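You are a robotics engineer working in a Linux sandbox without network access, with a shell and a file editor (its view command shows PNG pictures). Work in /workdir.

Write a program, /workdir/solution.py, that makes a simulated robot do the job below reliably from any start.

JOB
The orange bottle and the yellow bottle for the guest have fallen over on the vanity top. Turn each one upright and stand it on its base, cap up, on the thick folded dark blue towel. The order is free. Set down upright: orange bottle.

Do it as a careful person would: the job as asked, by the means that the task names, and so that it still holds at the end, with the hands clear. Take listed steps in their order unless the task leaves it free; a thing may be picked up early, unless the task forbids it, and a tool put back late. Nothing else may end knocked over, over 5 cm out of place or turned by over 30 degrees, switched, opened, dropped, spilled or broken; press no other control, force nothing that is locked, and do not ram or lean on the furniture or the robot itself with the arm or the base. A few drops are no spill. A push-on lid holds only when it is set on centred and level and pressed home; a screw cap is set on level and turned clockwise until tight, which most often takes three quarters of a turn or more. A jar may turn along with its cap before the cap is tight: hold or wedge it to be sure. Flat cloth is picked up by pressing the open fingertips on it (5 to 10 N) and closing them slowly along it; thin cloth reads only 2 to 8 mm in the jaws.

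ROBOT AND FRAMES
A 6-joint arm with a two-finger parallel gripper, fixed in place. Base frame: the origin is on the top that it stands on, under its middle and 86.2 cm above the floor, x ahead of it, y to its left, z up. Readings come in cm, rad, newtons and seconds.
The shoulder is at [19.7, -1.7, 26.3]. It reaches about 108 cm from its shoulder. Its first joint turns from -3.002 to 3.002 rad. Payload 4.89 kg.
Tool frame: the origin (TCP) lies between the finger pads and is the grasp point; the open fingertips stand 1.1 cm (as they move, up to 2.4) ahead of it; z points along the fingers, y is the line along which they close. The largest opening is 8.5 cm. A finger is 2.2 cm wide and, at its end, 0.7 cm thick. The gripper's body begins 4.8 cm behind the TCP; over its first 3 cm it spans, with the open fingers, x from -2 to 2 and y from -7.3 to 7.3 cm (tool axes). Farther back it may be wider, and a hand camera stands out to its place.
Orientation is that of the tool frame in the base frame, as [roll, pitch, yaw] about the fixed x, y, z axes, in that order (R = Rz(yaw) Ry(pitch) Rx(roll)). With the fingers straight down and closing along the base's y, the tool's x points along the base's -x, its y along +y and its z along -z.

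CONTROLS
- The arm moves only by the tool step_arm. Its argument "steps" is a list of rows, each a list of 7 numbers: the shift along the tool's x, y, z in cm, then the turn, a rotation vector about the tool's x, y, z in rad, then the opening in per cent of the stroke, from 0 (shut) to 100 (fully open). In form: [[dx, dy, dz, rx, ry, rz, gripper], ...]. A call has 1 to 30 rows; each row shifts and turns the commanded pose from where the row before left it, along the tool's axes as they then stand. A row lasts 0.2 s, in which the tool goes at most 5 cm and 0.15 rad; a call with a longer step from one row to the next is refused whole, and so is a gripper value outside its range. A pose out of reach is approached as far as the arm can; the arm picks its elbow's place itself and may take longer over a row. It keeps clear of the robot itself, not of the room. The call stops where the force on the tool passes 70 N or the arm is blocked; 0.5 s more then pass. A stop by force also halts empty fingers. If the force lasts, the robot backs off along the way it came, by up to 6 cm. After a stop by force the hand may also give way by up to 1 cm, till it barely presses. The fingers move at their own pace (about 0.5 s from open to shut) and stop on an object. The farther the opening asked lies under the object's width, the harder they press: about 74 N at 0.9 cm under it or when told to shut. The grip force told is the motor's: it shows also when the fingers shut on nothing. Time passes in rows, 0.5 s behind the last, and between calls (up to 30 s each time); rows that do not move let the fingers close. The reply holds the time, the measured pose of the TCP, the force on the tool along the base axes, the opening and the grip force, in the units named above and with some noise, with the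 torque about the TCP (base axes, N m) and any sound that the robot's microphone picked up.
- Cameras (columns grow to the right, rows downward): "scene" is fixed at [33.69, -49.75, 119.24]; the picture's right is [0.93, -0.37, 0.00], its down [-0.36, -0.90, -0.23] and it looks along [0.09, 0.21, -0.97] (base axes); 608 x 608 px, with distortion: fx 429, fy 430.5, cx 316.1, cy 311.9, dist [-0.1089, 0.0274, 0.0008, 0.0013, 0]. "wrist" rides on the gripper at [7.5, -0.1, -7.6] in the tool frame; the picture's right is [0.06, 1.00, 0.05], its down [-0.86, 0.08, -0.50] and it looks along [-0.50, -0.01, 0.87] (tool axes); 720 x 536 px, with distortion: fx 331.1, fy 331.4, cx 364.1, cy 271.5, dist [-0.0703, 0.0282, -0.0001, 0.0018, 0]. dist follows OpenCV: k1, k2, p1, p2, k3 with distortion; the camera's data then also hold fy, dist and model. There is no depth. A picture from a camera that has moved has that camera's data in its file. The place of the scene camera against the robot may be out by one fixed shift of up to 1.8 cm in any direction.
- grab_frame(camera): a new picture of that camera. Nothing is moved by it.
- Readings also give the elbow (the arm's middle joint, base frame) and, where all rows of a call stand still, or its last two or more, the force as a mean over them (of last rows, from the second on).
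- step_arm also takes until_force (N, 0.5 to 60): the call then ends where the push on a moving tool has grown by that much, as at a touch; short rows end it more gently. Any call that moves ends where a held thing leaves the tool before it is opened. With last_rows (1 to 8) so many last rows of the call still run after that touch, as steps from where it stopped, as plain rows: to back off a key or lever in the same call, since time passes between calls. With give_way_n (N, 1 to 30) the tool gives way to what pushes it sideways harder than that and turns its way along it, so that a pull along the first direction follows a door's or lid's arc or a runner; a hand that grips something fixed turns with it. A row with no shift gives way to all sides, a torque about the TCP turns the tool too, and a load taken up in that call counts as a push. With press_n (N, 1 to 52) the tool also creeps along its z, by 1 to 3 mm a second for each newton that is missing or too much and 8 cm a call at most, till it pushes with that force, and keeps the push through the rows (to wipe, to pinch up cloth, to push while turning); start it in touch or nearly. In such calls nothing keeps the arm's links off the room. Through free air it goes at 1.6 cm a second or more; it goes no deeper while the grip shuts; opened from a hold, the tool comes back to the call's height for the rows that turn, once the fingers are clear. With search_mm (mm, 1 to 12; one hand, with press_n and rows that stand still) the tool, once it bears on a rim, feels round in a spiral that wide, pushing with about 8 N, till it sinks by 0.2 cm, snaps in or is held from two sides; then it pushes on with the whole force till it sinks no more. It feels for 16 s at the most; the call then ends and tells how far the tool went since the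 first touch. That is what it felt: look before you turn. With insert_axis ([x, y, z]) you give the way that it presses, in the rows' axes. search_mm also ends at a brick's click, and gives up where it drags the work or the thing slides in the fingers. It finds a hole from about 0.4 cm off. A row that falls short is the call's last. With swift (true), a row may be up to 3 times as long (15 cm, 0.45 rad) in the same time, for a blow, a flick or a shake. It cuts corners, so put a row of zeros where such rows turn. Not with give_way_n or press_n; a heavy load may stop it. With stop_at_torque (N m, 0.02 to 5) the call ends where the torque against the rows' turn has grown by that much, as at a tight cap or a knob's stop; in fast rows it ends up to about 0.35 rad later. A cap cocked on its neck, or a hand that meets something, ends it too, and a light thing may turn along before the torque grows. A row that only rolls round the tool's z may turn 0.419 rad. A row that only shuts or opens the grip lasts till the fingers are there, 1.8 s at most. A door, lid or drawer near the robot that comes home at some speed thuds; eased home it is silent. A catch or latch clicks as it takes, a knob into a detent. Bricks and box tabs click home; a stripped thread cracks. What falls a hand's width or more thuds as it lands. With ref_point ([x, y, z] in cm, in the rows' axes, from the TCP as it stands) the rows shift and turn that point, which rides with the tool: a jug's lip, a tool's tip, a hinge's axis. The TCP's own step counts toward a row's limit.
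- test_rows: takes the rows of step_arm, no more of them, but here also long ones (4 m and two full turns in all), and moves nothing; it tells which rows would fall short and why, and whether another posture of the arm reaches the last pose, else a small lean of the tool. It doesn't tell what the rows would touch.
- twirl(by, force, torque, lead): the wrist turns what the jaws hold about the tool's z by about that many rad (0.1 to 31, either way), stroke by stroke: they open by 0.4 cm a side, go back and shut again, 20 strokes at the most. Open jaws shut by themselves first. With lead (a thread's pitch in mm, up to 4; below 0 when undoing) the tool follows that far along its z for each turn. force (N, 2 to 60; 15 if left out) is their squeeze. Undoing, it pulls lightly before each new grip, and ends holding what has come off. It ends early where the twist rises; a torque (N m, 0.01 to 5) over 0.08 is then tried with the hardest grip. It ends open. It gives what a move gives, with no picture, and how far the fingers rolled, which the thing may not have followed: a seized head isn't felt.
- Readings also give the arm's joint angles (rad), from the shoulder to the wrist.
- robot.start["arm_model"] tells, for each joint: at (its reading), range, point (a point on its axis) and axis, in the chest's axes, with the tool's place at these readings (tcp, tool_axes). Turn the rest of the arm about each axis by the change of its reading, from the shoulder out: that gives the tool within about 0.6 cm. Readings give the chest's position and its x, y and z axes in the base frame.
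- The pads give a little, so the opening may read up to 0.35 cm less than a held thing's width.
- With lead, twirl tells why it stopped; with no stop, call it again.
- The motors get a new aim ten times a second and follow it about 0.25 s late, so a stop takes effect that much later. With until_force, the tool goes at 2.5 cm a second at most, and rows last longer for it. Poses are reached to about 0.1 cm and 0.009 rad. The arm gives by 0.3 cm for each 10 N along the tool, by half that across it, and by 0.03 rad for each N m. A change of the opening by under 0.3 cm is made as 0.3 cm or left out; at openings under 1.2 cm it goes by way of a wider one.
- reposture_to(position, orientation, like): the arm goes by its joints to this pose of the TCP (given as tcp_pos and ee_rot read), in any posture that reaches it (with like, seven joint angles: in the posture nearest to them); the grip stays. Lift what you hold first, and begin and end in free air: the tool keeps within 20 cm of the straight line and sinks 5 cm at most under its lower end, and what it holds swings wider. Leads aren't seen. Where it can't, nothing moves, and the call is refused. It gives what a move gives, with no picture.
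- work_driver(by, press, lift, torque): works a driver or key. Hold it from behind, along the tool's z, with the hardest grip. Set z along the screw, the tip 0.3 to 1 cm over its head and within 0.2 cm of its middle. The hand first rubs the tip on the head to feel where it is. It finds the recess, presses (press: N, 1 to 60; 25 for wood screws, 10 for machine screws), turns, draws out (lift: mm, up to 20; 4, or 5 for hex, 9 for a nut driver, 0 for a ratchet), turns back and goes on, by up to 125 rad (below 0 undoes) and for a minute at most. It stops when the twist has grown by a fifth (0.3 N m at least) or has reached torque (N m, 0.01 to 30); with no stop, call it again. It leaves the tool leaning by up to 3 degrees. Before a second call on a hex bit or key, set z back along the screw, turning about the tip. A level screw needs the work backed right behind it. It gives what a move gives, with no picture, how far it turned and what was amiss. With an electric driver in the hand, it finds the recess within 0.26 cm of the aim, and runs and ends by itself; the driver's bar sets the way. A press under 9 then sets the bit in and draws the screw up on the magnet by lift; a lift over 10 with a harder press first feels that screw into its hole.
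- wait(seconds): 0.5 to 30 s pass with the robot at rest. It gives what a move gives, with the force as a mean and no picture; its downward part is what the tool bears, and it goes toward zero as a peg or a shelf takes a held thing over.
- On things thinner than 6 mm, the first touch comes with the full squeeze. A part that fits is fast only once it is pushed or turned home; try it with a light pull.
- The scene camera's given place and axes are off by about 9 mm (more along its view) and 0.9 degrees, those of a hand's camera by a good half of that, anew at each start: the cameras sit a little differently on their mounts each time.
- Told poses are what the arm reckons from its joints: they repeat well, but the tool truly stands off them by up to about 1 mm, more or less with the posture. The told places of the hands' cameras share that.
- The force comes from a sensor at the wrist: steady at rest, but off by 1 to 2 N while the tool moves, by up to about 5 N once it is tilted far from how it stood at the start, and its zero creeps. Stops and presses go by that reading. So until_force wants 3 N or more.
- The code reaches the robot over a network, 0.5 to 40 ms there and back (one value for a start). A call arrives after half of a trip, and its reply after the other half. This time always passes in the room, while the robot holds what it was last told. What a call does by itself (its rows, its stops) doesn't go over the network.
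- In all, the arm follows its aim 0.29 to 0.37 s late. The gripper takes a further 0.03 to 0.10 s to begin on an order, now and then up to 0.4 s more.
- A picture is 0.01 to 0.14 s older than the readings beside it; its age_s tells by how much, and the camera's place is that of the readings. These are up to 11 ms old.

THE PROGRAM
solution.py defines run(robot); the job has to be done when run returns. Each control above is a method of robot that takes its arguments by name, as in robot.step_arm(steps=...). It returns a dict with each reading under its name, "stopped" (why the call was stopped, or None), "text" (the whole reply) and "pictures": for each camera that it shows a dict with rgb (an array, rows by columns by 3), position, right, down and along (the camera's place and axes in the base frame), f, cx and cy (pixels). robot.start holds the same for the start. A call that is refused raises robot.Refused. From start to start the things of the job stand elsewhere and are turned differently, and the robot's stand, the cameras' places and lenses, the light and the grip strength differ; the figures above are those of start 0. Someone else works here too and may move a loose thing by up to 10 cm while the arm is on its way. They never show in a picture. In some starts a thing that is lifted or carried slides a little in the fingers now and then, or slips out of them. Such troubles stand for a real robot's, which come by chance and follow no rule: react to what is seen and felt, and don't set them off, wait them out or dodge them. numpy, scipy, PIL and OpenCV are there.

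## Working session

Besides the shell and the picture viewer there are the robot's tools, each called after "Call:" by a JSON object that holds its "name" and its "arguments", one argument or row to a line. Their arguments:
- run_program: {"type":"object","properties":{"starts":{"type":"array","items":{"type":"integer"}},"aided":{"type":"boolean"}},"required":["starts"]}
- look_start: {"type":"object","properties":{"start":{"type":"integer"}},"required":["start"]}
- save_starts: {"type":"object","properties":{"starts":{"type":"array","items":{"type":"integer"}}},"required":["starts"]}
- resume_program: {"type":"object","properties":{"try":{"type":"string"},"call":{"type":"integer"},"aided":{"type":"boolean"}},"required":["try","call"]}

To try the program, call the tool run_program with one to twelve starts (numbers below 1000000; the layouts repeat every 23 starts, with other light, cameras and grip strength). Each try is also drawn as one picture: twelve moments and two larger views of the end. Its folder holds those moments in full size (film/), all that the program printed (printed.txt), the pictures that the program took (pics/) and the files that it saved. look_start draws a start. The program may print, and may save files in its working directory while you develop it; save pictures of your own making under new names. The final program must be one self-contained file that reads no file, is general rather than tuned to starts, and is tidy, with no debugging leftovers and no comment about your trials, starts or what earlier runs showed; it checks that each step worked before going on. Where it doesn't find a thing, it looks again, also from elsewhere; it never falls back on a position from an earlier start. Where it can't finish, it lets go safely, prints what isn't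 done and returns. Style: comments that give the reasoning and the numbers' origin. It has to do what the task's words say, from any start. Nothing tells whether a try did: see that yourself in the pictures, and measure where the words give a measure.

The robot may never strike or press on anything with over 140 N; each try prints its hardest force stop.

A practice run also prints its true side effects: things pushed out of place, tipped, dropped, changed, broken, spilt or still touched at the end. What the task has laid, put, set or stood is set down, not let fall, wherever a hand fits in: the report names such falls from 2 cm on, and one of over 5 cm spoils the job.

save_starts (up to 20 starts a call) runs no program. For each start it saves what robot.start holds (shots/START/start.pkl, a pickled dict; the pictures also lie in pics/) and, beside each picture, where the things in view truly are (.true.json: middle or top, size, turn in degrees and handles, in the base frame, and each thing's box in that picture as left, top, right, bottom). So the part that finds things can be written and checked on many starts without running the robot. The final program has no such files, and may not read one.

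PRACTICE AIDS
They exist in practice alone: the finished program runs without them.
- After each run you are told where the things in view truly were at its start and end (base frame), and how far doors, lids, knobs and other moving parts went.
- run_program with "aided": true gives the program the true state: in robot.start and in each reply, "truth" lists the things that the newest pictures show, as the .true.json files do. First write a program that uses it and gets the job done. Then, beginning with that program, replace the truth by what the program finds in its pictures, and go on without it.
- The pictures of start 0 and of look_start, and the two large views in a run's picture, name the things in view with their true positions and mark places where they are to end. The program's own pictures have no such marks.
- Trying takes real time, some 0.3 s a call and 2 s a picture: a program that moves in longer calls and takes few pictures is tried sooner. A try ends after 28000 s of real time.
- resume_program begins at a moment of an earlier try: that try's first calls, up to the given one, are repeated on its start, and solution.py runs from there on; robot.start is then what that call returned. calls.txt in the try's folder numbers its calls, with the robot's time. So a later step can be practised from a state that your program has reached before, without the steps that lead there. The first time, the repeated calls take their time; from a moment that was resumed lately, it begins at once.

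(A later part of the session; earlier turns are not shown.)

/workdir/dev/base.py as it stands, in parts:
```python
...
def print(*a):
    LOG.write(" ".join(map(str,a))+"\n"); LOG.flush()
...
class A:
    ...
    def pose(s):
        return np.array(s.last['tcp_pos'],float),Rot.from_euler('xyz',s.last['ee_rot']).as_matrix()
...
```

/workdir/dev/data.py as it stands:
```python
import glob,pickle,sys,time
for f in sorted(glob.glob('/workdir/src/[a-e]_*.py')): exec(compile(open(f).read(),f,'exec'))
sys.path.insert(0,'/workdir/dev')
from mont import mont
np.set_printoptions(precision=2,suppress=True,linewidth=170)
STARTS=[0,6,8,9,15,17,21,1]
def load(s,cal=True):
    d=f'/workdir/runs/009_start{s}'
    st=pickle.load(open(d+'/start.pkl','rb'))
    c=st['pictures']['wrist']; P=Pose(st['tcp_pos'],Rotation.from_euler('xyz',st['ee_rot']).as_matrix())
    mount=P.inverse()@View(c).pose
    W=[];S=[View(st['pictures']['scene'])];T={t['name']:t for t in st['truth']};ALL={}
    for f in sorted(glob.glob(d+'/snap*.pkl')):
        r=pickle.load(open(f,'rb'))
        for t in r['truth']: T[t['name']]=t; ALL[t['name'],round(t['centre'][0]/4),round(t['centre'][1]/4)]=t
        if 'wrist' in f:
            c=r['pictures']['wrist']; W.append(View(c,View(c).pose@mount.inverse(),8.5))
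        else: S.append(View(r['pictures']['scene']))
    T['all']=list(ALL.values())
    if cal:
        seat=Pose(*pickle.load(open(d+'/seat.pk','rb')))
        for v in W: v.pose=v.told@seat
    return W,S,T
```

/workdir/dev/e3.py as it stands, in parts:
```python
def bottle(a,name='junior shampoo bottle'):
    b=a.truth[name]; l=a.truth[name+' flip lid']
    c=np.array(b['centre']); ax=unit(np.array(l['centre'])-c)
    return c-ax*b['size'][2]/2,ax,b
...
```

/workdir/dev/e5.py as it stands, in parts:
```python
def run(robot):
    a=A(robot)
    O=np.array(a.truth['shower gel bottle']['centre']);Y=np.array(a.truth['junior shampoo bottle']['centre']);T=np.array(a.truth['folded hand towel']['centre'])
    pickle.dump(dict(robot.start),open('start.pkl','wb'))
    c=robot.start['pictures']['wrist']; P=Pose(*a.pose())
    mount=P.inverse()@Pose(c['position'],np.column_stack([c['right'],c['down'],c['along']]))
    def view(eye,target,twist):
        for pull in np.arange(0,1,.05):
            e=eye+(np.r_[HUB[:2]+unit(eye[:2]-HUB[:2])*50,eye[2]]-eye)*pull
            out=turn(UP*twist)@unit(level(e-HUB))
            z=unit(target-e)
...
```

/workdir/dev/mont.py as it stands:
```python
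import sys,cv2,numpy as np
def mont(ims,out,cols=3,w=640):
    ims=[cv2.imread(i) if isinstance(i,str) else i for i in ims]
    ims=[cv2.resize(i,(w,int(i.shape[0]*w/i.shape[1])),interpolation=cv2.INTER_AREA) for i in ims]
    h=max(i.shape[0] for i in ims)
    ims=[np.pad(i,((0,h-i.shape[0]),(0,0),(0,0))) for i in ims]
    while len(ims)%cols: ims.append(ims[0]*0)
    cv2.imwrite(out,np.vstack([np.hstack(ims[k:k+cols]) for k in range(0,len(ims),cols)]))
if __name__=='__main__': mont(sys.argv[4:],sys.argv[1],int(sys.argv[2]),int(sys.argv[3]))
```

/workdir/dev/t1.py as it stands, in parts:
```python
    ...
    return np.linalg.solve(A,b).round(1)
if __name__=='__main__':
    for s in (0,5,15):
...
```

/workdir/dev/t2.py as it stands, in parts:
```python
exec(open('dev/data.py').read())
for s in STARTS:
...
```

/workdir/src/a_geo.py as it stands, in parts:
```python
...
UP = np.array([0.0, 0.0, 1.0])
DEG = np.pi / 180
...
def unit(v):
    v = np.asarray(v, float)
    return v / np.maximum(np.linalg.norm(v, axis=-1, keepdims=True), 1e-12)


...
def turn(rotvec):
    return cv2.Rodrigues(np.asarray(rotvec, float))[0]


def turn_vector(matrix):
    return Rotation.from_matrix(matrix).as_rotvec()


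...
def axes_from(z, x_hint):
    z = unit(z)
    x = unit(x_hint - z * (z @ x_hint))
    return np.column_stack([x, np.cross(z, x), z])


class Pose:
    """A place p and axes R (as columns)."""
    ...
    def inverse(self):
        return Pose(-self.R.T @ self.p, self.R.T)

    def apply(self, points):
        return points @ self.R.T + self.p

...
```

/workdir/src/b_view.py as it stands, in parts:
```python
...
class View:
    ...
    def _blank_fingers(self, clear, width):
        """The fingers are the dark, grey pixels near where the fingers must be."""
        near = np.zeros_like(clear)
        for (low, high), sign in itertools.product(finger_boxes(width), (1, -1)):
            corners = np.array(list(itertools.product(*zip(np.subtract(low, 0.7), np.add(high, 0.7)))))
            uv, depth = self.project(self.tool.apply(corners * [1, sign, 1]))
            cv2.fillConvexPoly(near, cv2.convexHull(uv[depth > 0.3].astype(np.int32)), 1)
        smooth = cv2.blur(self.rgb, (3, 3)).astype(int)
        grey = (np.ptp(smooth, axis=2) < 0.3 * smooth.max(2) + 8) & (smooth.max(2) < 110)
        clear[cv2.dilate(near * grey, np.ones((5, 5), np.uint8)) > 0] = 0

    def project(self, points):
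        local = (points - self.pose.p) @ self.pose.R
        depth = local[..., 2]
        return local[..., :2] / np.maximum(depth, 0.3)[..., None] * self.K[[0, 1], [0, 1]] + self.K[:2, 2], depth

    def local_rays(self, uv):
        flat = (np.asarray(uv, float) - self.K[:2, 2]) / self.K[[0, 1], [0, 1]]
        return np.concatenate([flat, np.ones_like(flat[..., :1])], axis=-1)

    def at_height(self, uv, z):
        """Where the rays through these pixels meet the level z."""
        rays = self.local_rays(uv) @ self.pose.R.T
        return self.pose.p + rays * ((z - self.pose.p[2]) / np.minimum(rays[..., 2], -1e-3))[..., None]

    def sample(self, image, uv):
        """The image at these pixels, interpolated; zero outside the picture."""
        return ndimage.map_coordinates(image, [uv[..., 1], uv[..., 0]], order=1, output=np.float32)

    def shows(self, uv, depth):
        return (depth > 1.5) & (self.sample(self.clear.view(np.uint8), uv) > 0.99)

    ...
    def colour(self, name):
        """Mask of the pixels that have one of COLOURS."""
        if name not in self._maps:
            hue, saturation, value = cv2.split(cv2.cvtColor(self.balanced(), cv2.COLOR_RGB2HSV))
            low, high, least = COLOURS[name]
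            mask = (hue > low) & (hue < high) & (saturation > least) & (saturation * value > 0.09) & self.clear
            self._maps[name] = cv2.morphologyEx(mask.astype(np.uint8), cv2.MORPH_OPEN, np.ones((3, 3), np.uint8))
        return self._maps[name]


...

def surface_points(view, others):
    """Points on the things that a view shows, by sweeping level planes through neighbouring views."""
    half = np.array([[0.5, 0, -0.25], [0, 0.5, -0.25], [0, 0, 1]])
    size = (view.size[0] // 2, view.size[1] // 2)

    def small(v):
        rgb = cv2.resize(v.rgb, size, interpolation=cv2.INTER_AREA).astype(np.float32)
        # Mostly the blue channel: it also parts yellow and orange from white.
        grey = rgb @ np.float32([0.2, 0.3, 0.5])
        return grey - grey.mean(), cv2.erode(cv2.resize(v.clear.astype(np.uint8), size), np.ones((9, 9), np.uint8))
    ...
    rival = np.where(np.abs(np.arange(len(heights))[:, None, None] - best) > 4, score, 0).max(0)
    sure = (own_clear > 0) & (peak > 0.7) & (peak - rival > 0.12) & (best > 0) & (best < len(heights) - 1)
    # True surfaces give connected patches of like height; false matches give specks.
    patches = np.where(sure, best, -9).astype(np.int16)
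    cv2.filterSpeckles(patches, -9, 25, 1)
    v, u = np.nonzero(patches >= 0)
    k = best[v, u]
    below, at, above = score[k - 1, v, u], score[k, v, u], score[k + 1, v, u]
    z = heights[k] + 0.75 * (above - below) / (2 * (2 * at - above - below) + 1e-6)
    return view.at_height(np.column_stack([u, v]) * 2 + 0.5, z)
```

View /workdir/tmp/a.png

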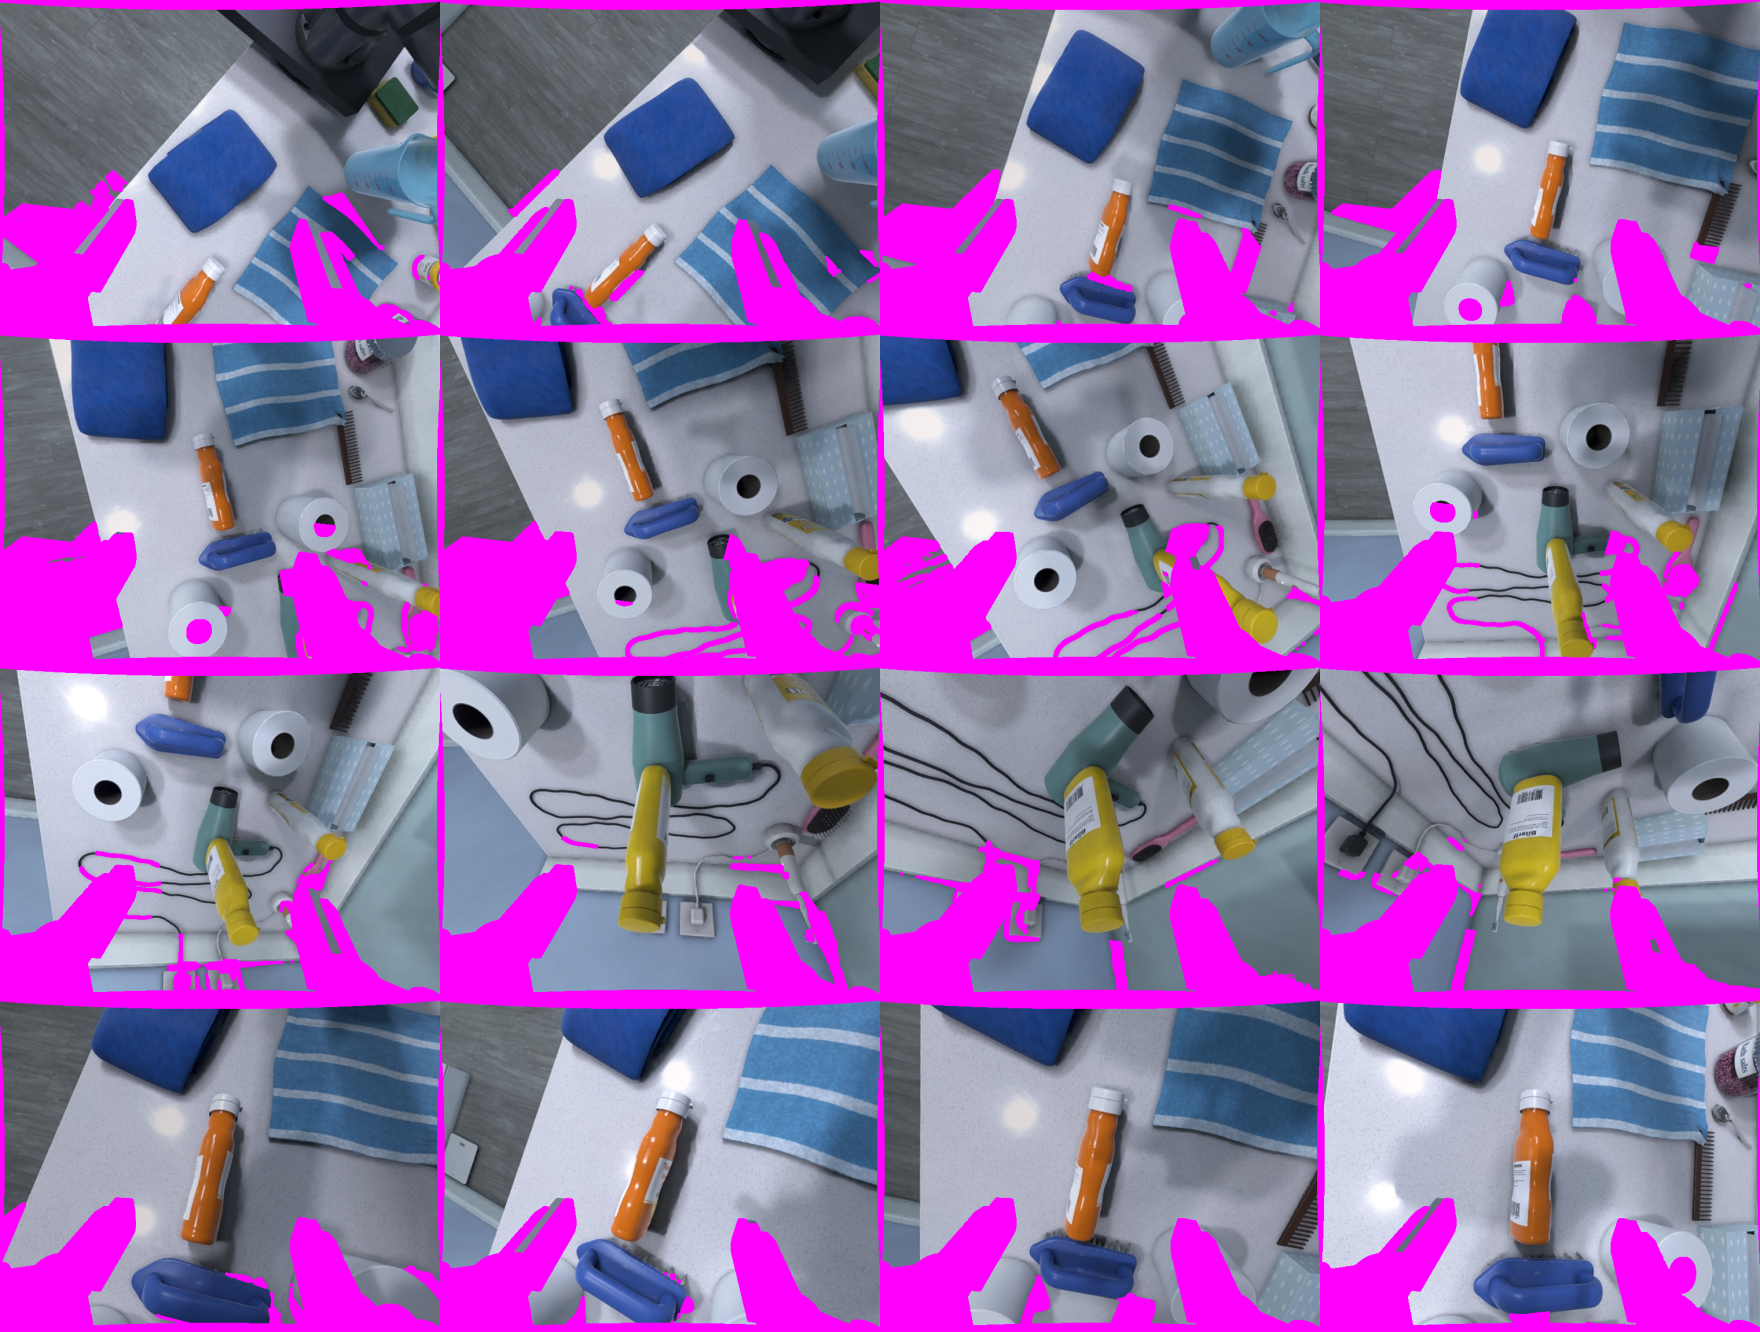

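```bash
cd /workdir; python3 - <<'EOF'
import re
s=open('src/b_view.py').read()
s=s.replace("""        clear[cv2.dilate(near * grey, np.ones((5, 5), np.uint8)) > 0] = 0
""","""        fingers = cv2.morphologyEx(near * grey, cv2.MORPH_OPEN, np.ones((7, 7), np.uint8))  # not cords or shadows
        fingers = cv2.morphologyEx(fingers, cv2.MORPH_CLOSE, np.ones((31, 31), np.uint8))  # with the pads' light edges
        clear[cv2.dilate(fingers, np.ones((7, 7), np.uint8)) > 0] = 0
""")
open('src/b_view.py','w').write(s)
EOF
cat > dev/t3.py <<'EOF'
exec(open('dev/data.py').read())
ims=[]
for s in STARTS[:6]:
    W,S,T=load(s);t=time.time()
    H=[];zs=[]
    for v in W[:9]:
        o=sorted([w for w in W[:9] if w is not v],key=lambda w:np.linalg.norm(w.pose.p-v.pose.p))[:3]
        P=surface_points(v,o)
        h=np.full((140,150),-5.);ij=np.round(P[:,:2]+[10,75]).astype(int);ok=(ij>=0).all(1)&(ij<h.shape).all(1)
        np.maximum.at(h,tuple(ij[ok].T),P[ok,2]);H.append(h);zs.append(P[:,2])
    z=np.concatenate(zs);z=z[abs(z+.5)<2];hh,e=np.histogram(z,40);tb=[t['foot_top_z'][0] for t in T['all'] if t['name']=='scrubbing brush']
    print(s,'%.1fs'%(time.time()-t),'table',e[ndimage.gaussian_filter1d(hh*1.,2).argmax()]+.05,np.median(z),tb)
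    h=np.max(H,0)
    im=cv2.applyColorMap(np.clip((h+2)*8,0,255).astype(np.uint8),cv2.COLORMAP_TURBO);im[h==-5]=90
    im=cv2.resize(im,None,fx=4,fy=4,interpolation=cv2.INTER_NEAREST)
    for t in T['all']:
        if 'foot_top_z' in t and t['foot_top_z'][1]>4: cv2.putText(im,'%.0f'%t['foot_top_z'][1],(int((t['centre'][1]+75)*4),int((t['centre'][0]+10)*4)),0,.45,(255,255,255),1)
    ims.append(im)
mont(ims,'tmp/a.png',3,560)
EOF
python3 dev/t3.py
cat > dev/t4.py <<'EOF'
exec(open('dev/data.py').read())
def truepose(T,name):
    b=T[name];l=T[name+' flip lid'];c=np.array(b['centre']);z=unit(np.array(l['centre'])-c)
    R=axes_from(z,np.array(l['axis']))
    return Pose(c-z*b['size'][2]/2,R),b['size'][2]
if __name__=='__main__':
  ims=[]
  for s,name,k,ax in ((21,'shower gel bottle',-1,0),(6,'shower gel bottle',-1,0),(8,'shower gel bottle',-1,0),(9,'shower gel bottle',-1,1),(17,'junior shampoo bottle',11,0),(17,'junior shampoo bottle',9,1)):
    W,S,T=load(s);P,L=truepose(T,name);v=W[k]
    h,x=np.mgrid[1.1:-.05:-.00125,-.25:.25:.00125]
    X=np.zeros(h.shape+(3,));X[...,ax]=x*L;X[...,2]=h*L
    uv,_=v.project(P.apply(X));im=cv2.remap(v.rgb[:,:,::-1].copy(),uv.astype(np.float32),None,cv2.INTER_CUBIC)
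    for g in np.arange(0,1.1,.1): y=int((1.1-g)/.00125);cv2.line(im,(0,y),(400,y),(0,255,0),1);cv2.putText(im,'%.1f'%g,(0,y),0,.45,(0,0,255))
    for g in (-.2,-.1,0,.1,.2): cv2.line(im,(int(200+g*800),0),(int(200+g*800),999),(0,255,0),1)
    ims.append(im);print(P.inverse().apply(v.pose.p)/L)
  mont(ims,'tmp/b.png',6,300)
EOF
python3 dev/t4.py
```

```text
0 1.9s table 0.45623130467720346 0.3580596446990967 [-0.2]
6 1.9s table -0.05025509393308329 -0.235315116122365 [-0.7]
8 1.9s table -0.6478156503289938 -0.4164569079875946 [-0.7]
9 1.9s table -0.7500278166560859 -0.5043662190437317 [-0.9]
15 1.9s table 0.5508074289071356 0.4393101576715708 [0.0]
17 2.1s table -0.2496011814218944 -0.10799247026443481 [-0.5]
[-0.04  0.96  0.5 ]
[-0.06  1.02  0.5 ]
[-0.03 -1.04  0.49]
[ 1.02 -0.09  0.52]
[-0.34 -1.28  1.53]
[-1.28  0.19  1.53]
```

View /workdir/tmp/a.png

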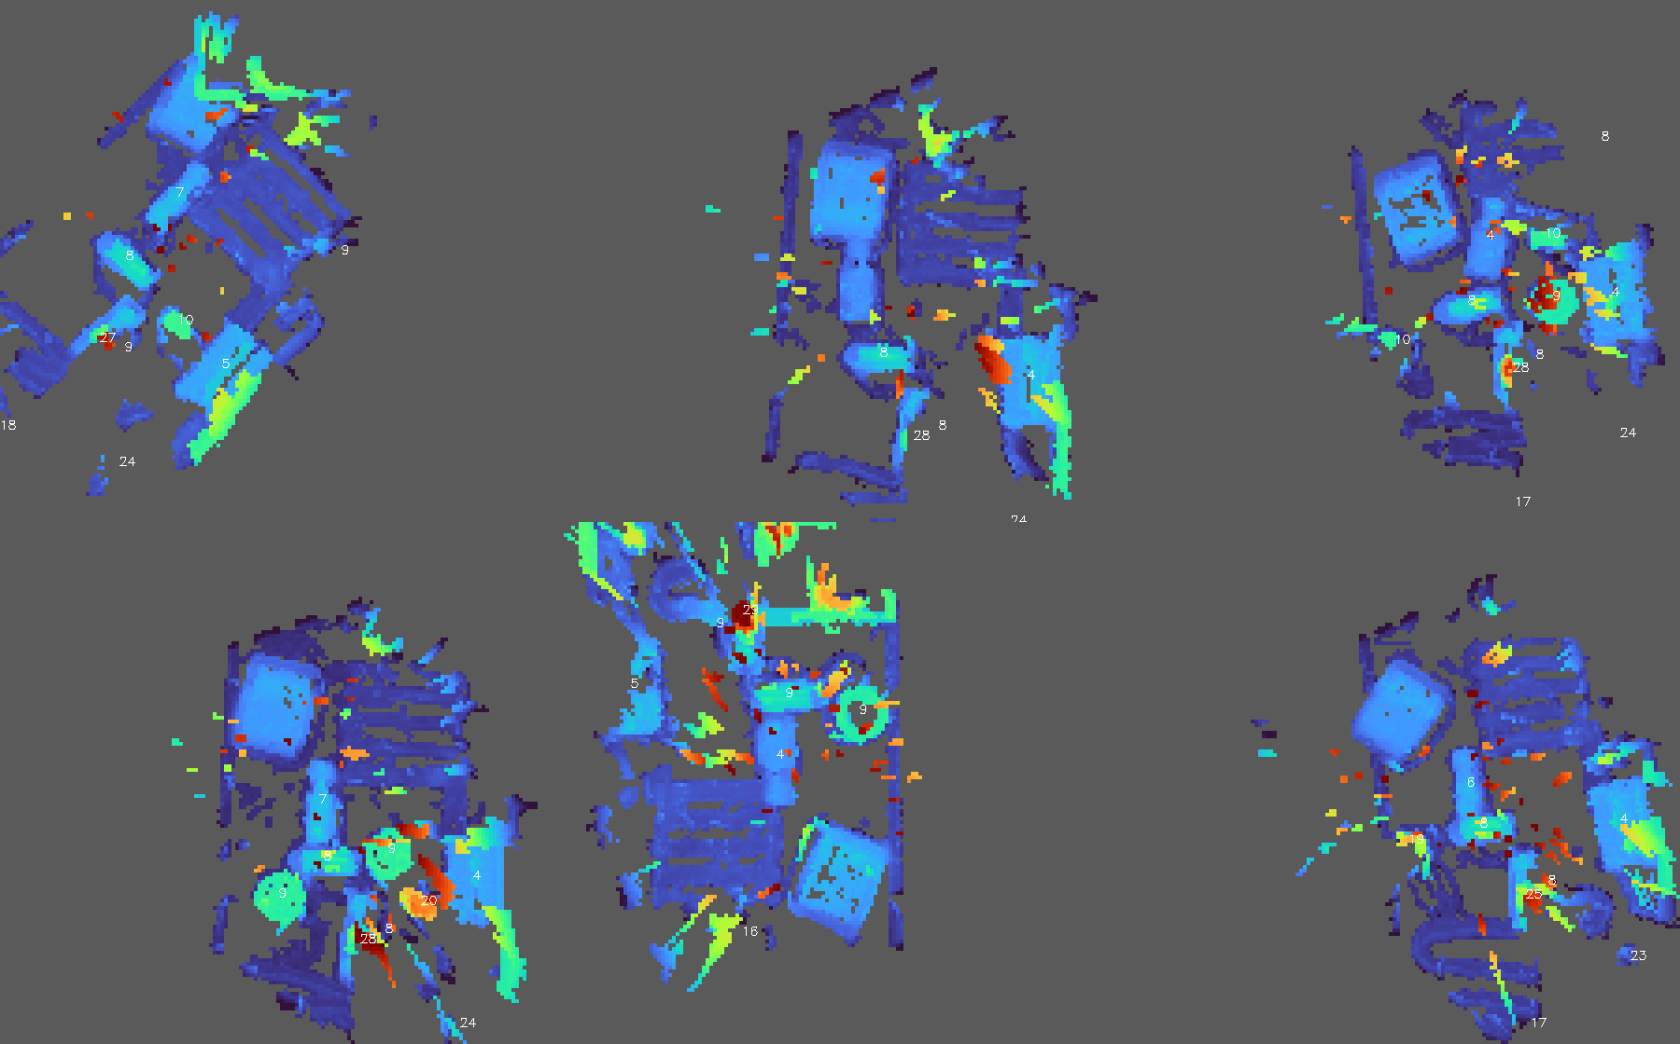

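View /workdir/tmp/b.png

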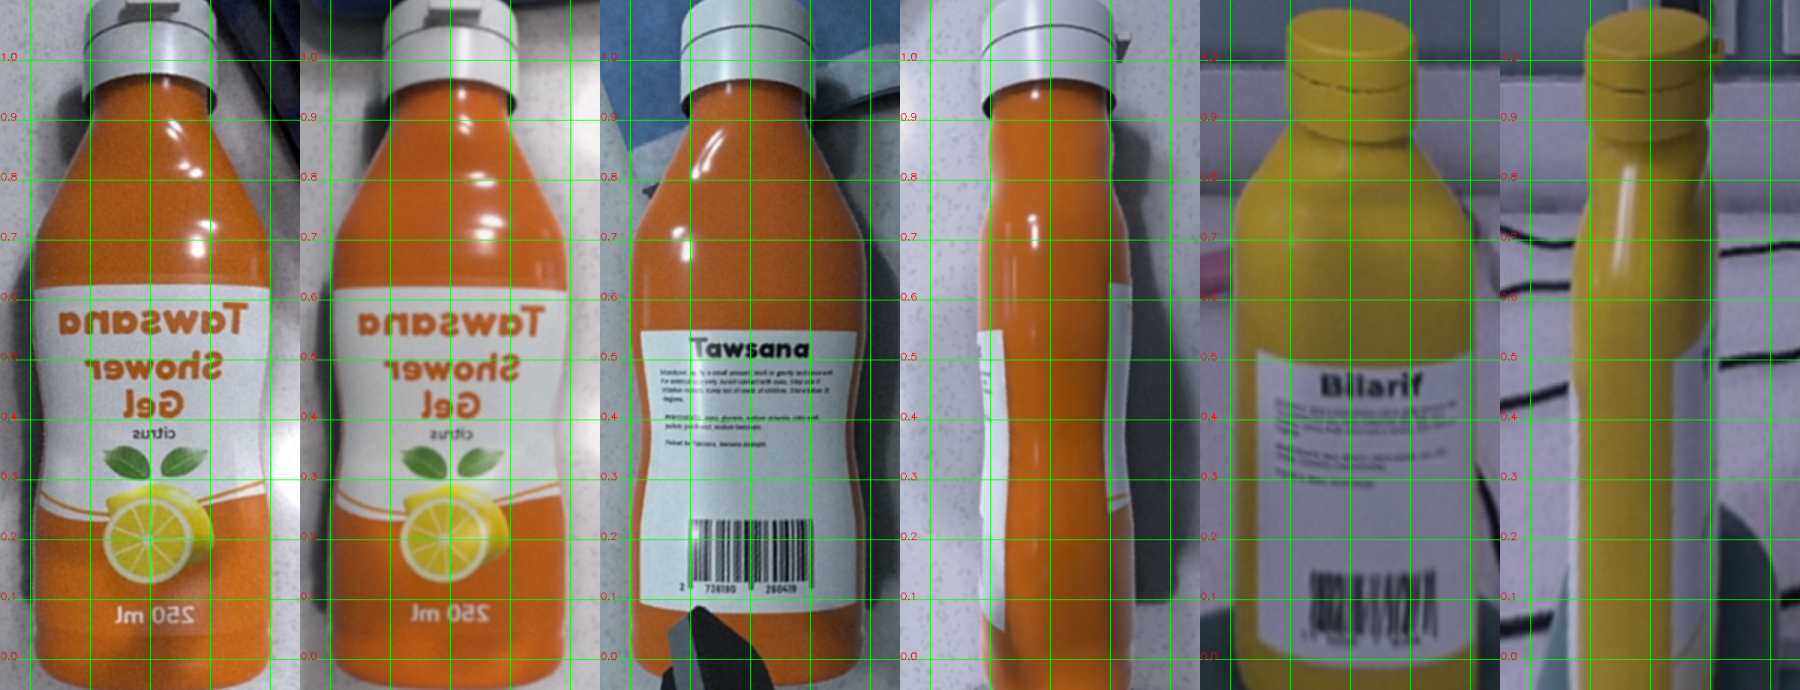

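```bash
cd /workdir; python3 - <<'EOF'
s=open('src/b_view.py').read()
s=s.replace('''            mask = (hue > low) & (hue < high) & (saturation > least) & (saturation * value > 0.09) & self.clear
''','''            chroma = saturation * value * ((hue > low) & (hue < high) & (saturation > least))
            # A blurred edge lies where the colour has fallen to half, whatever is behind it.
            mask = (chroma > 0.09) & (chroma > 0.5 * cv2.dilate(chroma, np.ones((5, 5), np.uint8)))
''')
s=s.replace('''def surface_points(view, others):
    """Points on the things that a view shows, by sweeping level planes through neighbouring views."""''','''def height_image(view, others):
    """Height at every second pixel (NaN if unsure), by sweeping level planes through neighbouring views."""''')
s=s.replace('''    z = heights[k] + 0.75 * (above - below) / (2 * (2 * at - above - below) + 1e-6)
    return view.at_height(np.column_stack([u, v]) * 2 + 0.5, z)
''','''    z = np.full(own.shape, np.nan)
    z[v, u] = heights[k] + 0.75 * (above - below) / (2 * (2 * at - above - below) + 1e-6)
    return z


def surface_points(views):
    """Points on the things in view, kept where other views agree rather than see through them."""
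    images = []
    for view in views:
        others = sorted((v for v in views if v is not view), key=lambda v: np.linalg.norm(v.pose.p - view.pose.p))
        images.append(height_image(view, others[:3]))
    kept = []
    for view, image in zip(views, images):
        v, u = np.nonzero(np.isfinite(image))
        points = view.at_height(np.column_stack([u, v]) * 2 + 0.5, image[v, u])
        votes = np.zeros(len(points))
        for other, other_image in zip(views, images):
            if other is not view:
                uv = (other.project(points)[0] - 0.5) / 2
                z = ndimage.map_coordinates(other_image, [uv[:, 1], uv[:, 0]], order=0, cval=np.nan)
                votes += np.abs(z - points[:, 2]) < 1.0
                votes -= 0.7 * (z < points[:, 2] - 4)
        kept.append(points[votes >= 1])
    return np.concatenate(kept)
''')
open('src/b_view.py','w').write(s)
EOF
cat > src/c_bottle.py <<'EOF'

# ----------------------------------------------------------------- bottles

class Shape:
    """A flattened bottle of unit length (foot to the flip lid's seam): z is its axis, x its wide side.

    profile: rows of height, half width, half thickness and squareness of the
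    section (2 is an ellipse). labels: for the +y and the -y face, the lower
    and upper end of the white label and the part of the width that it covers.
    """

    def __init__(self, colour, profile, labels, coloured_up_to):
        self.colour = colour
        self.labels = labels
        profile = np.array(profile)
        self.section = PchipInterpolator(profile[:, 0], profile[:, 1:])
        self.top = profile[-1, 0]
        heights = np.unique(np.concatenate([profile[:, 0], np.arange(0.05, self.top, 0.025)]).round(3))
        angles = np.linspace(0, 2 * np.pi, 48, endpoint=False)
        self.rings = np.array([self.surface(h, angles) for h in heights])
        self.normals = np.array([self.normal(h, angles) for h in heights])
        # The rims are listed twice, the second time with the normal of the end face.
        self.rings = np.concatenate([self.rings[:1], self.rings, self.rings[-1:]])
        self.normals = np.concatenate([0 * self.normals[:1] - UP, self.normals, 0 * self.normals[:1] + UP])
        x, y, z = np.moveaxis(self.rings, 2, 0)
        self.coloured = z <= coloured_up_to
        borders = []
        for face, (low, high, part) in zip((1, -1), labels):
            self.coloured &= ~((y * face > 0) & (z > low) & (z < high) & (np.abs(x) < part * x.max(1, keepdims=True)))
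            edge = np.arccos(part ** (self.section(0.3)[2] / 2))
            borders += [(h, face * a, face * way, 0) for h in np.arange(low + 0.03, high - 0.02, 0.04)
                        for a, way in ((edge, 1), (np.pi - edge, -1))]
            borders += [(high, face * a, 0, -1) for a in np.linspace(edge + 0.2, np.pi - edge - 0.2, 9)]
        # Points on the labels' borders: place, surface normal, and the way from colour to label.
        self.borders = np.array([(self.surface(h, a), self.normal(h, a),
                                  unit(self.surface(h + 0.01 * dh, a + 0.01 * da) - self.surface(h, a)))
                                 for h, a, da, dh in borders])

    def surface(self, height, angle):
        a, b, squareness = self.section(height)
        c, s = np.cos(angle), np.sin(angle)
        return np.stack([a * np.sign(c) * np.abs(c) ** (2 / squareness),
                         b * np.sign(s) * np.abs(s) ** (2 / squareness), height + 0 * c], axis=-1)

    def normal(self, height, angle):
        around = self.surface(height, angle + 0.05) - self.surface(height, angle - 0.05)
        along = self.surface(min(height + 0.004, self.top), angle) - self.surface(max(height - 0.004, 0), angle)
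        return unit(np.cross(around, along))


# Proportions measured from calibrated pictures of the two bottles. Their size is fitted anew each time.
ORANGE = Shape("orange",
               [(0.0, 0.180, 0.108, 2.5), (0.02, 0.192, 0.119, 2.5), (0.15, 0.192, 0.119, 2.5),
                (0.38, 0.176, 0.108, 2.5), (0.62, 0.192, 0.119, 2.5), (0.70, 0.188, 0.119, 2.5),
                (0.80, 0.145, 0.100, 2.3), (0.90, 0.102, 0.100, 2.0), (0.915, 0.100, 0.098, 2.0),
                (0.92, 0.110, 0.110, 2.0), (1.05, 0.110, 0.110, 2.0)],
               labels=[(0.2, 0.62, 0.999), (0.1, 0.62, 0.999)], coloured_up_to=0.905)
YELLOW = Shape("yellow",
               [(0.0, 0.183, 0.102, 2.5), (0.02, 0.195, 0.113, 2.5), (0.38, 0.195, 0.113, 2.5),
                (0.68, 0.195, 0.113, 2.5), (0.75, 0.185, 0.110, 2.5), (0.82, 0.145, 0.095, 2.3),
                (0.90, 0.100, 0.095, 2.0), (0.915, 0.095, 0.095, 2.0),
                (0.92, 0.105, 0.105, 2.0), (1.04, 0.105, 0.105, 2.0)],
               labels=[(0.05, 0.68, 0.999), (0.05, 0.68, 0.999)], coloured_up_to=1.1)


class Bottle:
    """A shape at a pose (origin in the middle of its foot), with a length."""

    def __init__(self, shape, pose, length):
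        self.shape, self.pose, self.length = shape, pose, length

    @property
    def axis(self):
        return self.pose.R[:, 2]

    @property
    def lean(self):
        return np.arccos(np.clip(self.axis[2], -1, 1))

    @property
    def middle(self):
        return self.on_axis(0.5)

    def on_axis(self, height):
        return self.pose.p + self.axis * height * self.length

    def at(self, pose):
        return Bottle(self.shape, pose, self.length)

    def points(self):
        return self.pose.apply(self.shape.rings * self.length)

    def gap_to(self, other):
        """How far foot or cap are from those of another pose of this bottle."""
        return max(np.linalg.norm(self.on_axis(h) - other.on_axis(h)) for h in (0, 1))

    def outline(self, view):
        """Points where the colour should end in a view, with the outward direction in the picture."""
        shape, points = self.shape, self.points()
        normals = shape.normals @ self.pose.R.T
        facing = (normals * unit(view.pose.p - points)).sum(2)
        places, ways = [], []
        for along in (0, 1):  # the contour runs where the surface turns away from the camera
            ahead = [np.roll(a, -1, along) for a in (facing, points, normals, shape.coloured)]
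            crossed = (facing * ahead[0] < 0) & shape.coloured & ahead[3]
            crossed[-1] = False
            part = (facing[crossed] / (facing[crossed] - ahead[0][crossed]))[:, None]
            places.append(points[crossed] * (1 - part) + ahead[1][crossed] * part)
            ways.append(normals[crossed] * (1 - part) + ahead[2][crossed] * part)
        contour = sum(map(len, places))
        border = self.pose.apply(shape.borders[:, 0] * self.length)
        shown = ((shape.borders[:, 1] @ self.pose.R.T) * unit(view.pose.p - border)).sum(1) > 0.15
        places = np.concatenate(places + [border[shown]])
        ways = np.concatenate(ways + [shape.borders[shown, 2] @ self.pose.R.T])
        uv, depth = view.project(places)
        outward = unit(view.project(places + 0.01 * ways)[0] - uv)
        body = np.zeros(view.clear.shape, np.uint8)
        ring_uv, ring_depth = view.project(points)
        for k in np.nonzero(np.minimum(ring_depth[1:].min(1), ring_depth[:-1].min(1)) > 0.5)[0]:
            cv2.fillConvexPoly(body, cv2.convexHull(ring_uv[k:k + 2].reshape(-1, 2).round().astype(np.int32)), 1)
        hidden = (view.sample(body, uv + 2.5 * outward) > 0.5) & (np.arange(len(uv)) < contour)
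        keep = view.shows(uv + 3 * outward, depth) & view.shows(uv - 3 * outward, depth) & ~hidden
        return places[keep], uv[keep], depth[keep], outward[keep]

    def misses(self, view, reach):
        """The outline, and how many pixels outward of it the colour really ends (NaN: not within reach cm)."""
        places, uv, depth, outward = self.outline(view)
        span = np.clip(reach * view.K[0, 0] / depth, 2.0, 90.0)
        steps = np.linspace(-1, 1, 31) * span[:, None]
        along = uv[:, None] + steps[..., None] * outward[:, None]
        colour = view.sample(view.colour(self.shape.colour), along) - 0.5
        ends = (colour[:, :-1] > 0) & (colour[:, 1:] <= 0) & view.shows(along[:, 1:], depth[:, None])
        k = np.where(ends, np.abs(steps[:, :-1] + steps[:, 1:]), np.inf).argmin(1)
        rows = np.arange(len(k))
        inside, outside = colour[rows, k], colour[rows, k + 1]
        miss = steps[rows, k] + inside / np.maximum(inside - outside, 1e-6) * span / 15
        return places, uv, depth, outward, np.where(ends.any(1), miss, np.nan)

    def match(self, views):
        """The part of the outline that these views confirm to within 2.5 mm."""
        miss = np.concatenate([self.misses(view, 0.25)[-1] for view in views])
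        return np.isfinite(miss).sum() / (len(miss) + 5)

    def fitted(self, views, spread, axes=np.eye(3), reaches=(2.5, 2.0, 1.5, 1.0, 0.7, 0.5, 0.4, 0.3, 0.3)):
        """The pose and length near these that best fit the outline to the views.

        spread tells how far off they may be: shift and turn along the given
        axes, then the length's relative error.
        """
        trust = np.zeros((7, 7))
        trust[:3, :3] = trust[3:6, 3:6] = axes.T
        trust[6, 6] = 1
        trust /= np.array(spread)[:, None]
        bottle = self
        for reach in reaches:
            drift = np.concatenate([bottle.middle - self.middle, turn_vector(bottle.pose.R @ self.pose.R.T),
                                    [np.log(bottle.length / self.length)]])
            rows, values = [trust], [-trust @ drift]
            for view in views:
                places, uv, depth, outward, miss = bottle.misses(view, reach)
                # A point's shift along this direction is what moves the outline outward.
                flat = view.local_rays(uv)[:, :2]
                across = np.column_stack([outward, -(outward * flat).sum(1)]) @ view.pose.R.T
                pixel = depth / view.K[0, 0]
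                error = 2 * np.hypot(0.7 * pixel, 0.04)  # doubled, as neighbours err alike
                weight = 1 / error / np.sqrt(1 + (miss * pixel / np.maximum(0.3 * reach, pixel)) ** 2)
                arm = places - bottle.middle
                found = np.isfinite(miss)
                rows.append((np.column_stack([across, np.cross(arm, across), (arm * across).sum(1)])
                             * weight[:, None])[found])
                values.append((miss * pixel * weight)[found])
            step = np.linalg.lstsq(np.concatenate(rows), np.concatenate(values), rcond=None)[0]
            R, length = turn(step[3:6]) @ bottle.pose.R, bottle.length * np.exp(np.clip(step[6], -0.2, 0.2))
            bottle = Bottle(self.shape, Pose(bottle.middle + step[:3] - 0.5 * length * R[:, 2], R), length)
        return bottle

EOF
cat > dev/t5.py <<'EOF'
exec(open('dev/data.py').read())
import re
def truebottle(T,shape):
    name='shower gel bottle' if shape.colour=='orange' else 'junior shampoo bottle'
    b=T[name];l=T[name+' flip lid'];c=np.array(b['centre']);z=unit(np.array(l['centre'])-c)
    R=axes_from(z,np.array(l['axis']))
    return Bottle(shape,Pose(c-z*b['size'][2]/2,R),b['size'][2])
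def draw(b,v,reach=.5):
    im=v.rgb[:,:,::-1].copy();p,uv,d,o,m=b.misses(v,reach)
    c=v.project(b.middle)[0];r=int(.7*b.length*v.K[0,0]/v.project(b.middle)[1]);k=200/r
    im=cv2.warpAffine(im,np.array([[k,0,200-k*c[0]],[0,k,200-k*c[1]]]),(400,400))
    for a,n,e in zip(uv,o,m):
        cv2.circle(im,tuple(((a-c)*k+200).round().astype(int)),1,(0,255,0) if np.isfinite(e) else (0,0,255),-1)
    return im
if __name__=='__main__':
  D={s:load(s) for s in STARTS}
  src=open('src/c_bottle.py').read()
  tex=[]
  for shape in (ORANGE,YELLOW):
    prof=np.array(eval(re.search(shape.colour.upper()+r' = Shape\("\w+",\s*(\[.*?\]),\s*labels',src,re.S).group(1)))
    up=.905 if shape is ORANGE else 1.1
    sets=[(s,D[s][0][-5:]+D[s][0][2:5:2] if shape is ORANGE else D[s][0][8:12]) for s in STARTS if s!=15 or shape is ORANGE]
    B={s:truebottle(D[s][2],shape) for s,_ in sets}
    for it in range(5):
        A=[];y=[]
        for s,V in sets:
            t=truebottle(D[s][2],shape);b=t.fitted(V,[1,1,1,.1,.1,.1,.0005],reaches=(.6,.4,.3,.3));B[s]=b
            if it==4:
                f=t.fitted(V,[1,1,1,.1,.1,.1,.1],reaches=(.6,.4,.3,.3));print(s,f.middle-t.middle,turn_vector(t.pose.R.T@f.pose.R)/DEG,'%.3f %.2f'%(f.length/t.length,f.match(V)))
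            for v in V:
                p,uv,d,o,m=b.misses(v,.3);ok=np.isfinite(m);p,uv,d,o,m=p[ok],uv[ok],d[ok],o[ok],m[ok]
                X=b.pose.inverse().apply(p)/b.length;h=np.clip(X[:,2],0,shape.top);a_,b_,n_=shape.section(h).T
                ang=np.arctan2(np.sign(X[:,1])*abs(X[:,1]/b_)**(n_/2),np.sign(X[:,0])*abs(X[:,0]/a_)**(n_/2))
                def pt(pr):
                    a_,b_,n_=PchipInterpolator(pr[:,0],pr[:,1:])(h).T;c,s_=np.cos(ang),np.sin(ang)
                    return np.stack([a_*np.sign(c)*abs(c)**(2/n_),b_*np.sign(s_)*abs(s_)**(2/n_),h],1)
                f0=v.project(b.pose.apply(pt(prof)*b.length))[0];J=[]
                for i in range(len(prof)):
                    for j in (1,2):
                        pr=prof.copy();pr[i,j]+=1e-3;J.append(((v.project(b.pose.apply(pt(pr)*b.length))[0]-f0)*o).sum(1)/1e-3)
                pr=prof.copy();pr[:,3]+=(prof[:,3]-2)*.02;J.append(((v.project(b.pose.apply(pt(pr)*b.length))[0]-f0)*o).sum(1)/1e-3)
                J.append(((v.project(b.pose.apply((pt(prof)+np.outer(h>shape.top-.002,UP)*1e-3)*b.length))[0]-f0)*o).sum(1)/1e-3)
                w=1/np.sqrt(1+m**2);A.append(np.array(J).T*w[:,None]);y.append(m*w)
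        A=np.concatenate(A);y=np.concatenate(y);x=np.linalg.solve(A.T@A+np.eye(A.shape[1])*1e6,A.T@y)
        prof[:,1:3]+=x[:-2].reshape(-1,2);prof[:,3]+=(prof[:,3]-2)*20*x[-2];prof[-1,0]+=x[-1]
        shape=Shape(shape.colour,prof.round(3),shape.labels,up)
    print(shape.colour,y.std(),[tuple(map(float,r)) for r in prof.round(3)])
    hs=np.arange(1,0,-.004);an=np.radians(np.arange(0,360,.5))
    X=np.array([shape.surface(h,an) for h in hs]);N=np.array([shape.normal(h,an) for h in hs]);acc=0;ws=1e-6
    for s,V in sets:
        b=B[s];P=b.pose.apply(X*b.length)
        for v in V:
            uv,d=v.project(P);w=np.clip(((N@b.pose.R.T)*unit(v.pose.p-P)).sum(2),0,1)**4*v.shows(uv,d)
            acc=acc+w[...,None]*cv2.remap(v.rgb[:,:,::-1].copy(),uv.astype(np.float32),None,1);ws=ws+w
    im=(acc/ws[...,None]).astype(np.uint8)
    for g in range(0,360,30):cv2.line(im,(g*2,0),(g*2,999),(0,255,0))
    for g in range(0,250,25):cv2.line(im,(0,g),(999,g),(0,255,0))
    tex.append(im)
  mont(tex,'tmp/a.png',1,1080)
EOF
python3 dev/t5.py
```

```text
0 [ 0.16 -0.08  0.25] [ 0.59 -0.39 -2.27] 0.951 0.65
6 [0.04 0.05 0.21] [-0.24  0.32 -1.23] 0.969 0.91
8 [ 0.06 -0.18  0.19] [ 1.43  0.13 -0.53] 0.964 0.81
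9 [0.14 0.04 0.34] [ 0.54  0.12 -2.41] 0.954 0.62
15 [-0.16  0.06  0.32] [ 0.83 -0.12 -0.38] 0.956 0.77
17 [ 0.28 -0.1   0.43] [-0.08  0.45  0.09] 0.924 0.63
21 [-0.01 -0.07  0.29] [-0.62 -0.06 -0.83] 0.974 0.91
1 [ 0.07 -0.05  0.45] [0.41 0.29 2.49] 0.948 0.67
orange 0.5834529232373512 [(0.0, 0.179, 0.105, 2.567), (0.02, 0.187, 0.109, 2.567), (0.15, 0.191, 0.112, 2.567), (0.38, 0.177, 0.108, 2.567), (0.62, 0.193, 0.113, 2.567), (0.7, 0.184, 0.106, 2.567), (0.8, 0.14, 0.091, 2.34), (0.9, 0.096, 0.096, 2.0), (0.915, 0.099, 0.097, 2.0), (0.92, 0.11, 0.11, 2.0), (1.05, 0.11, 0.11, 2.0)]
0 [ 0.06 -0.06  0.06] [ 0.79 -0.26  0.54] 0.994 0.70
6 [-0.03  0.03  0.06] [ 0.4  -0.18  0.56] 0.998 0.71
8 [-0.09 -0.19  0.08] [-0.04  0.69 -1.74] 0.991 0.77
9 [-0.08 -0.07  0.17] [ 0.04 -0.27  0.93] 0.997 0.71
17 [-0.02 -0.09  0.16] [-0.31 -0.02 -1.81] 0.988 0.76
21 [-0.    0.03  0.01] [ 0.52 -0.03  1.02] 0.999 0.69
1 [-0.05 -0.    0.04] [ 0.49 -0.27  0.07] 1.000 0.69
yellow 0.48557652135679985 [(0.0, 0.184, 0.102, 2.483), (0.02, 0.19, 0.109, 2.483), (0.38, 0.195, 0.112, 2.483), (0.68, 0.192, 0.11, 2.483), (0.75, 0.181, 0.101, 2.483), (0.82, 0.135, 0.09, 2.29), (0.9, 0.09, 0.092, 2.0), (0.915, 0.098, 0.098, 2.0), (0.92, 0.099, 0.099, 2.0), (1.044, 0.099, 0.099, 2.0)]
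```

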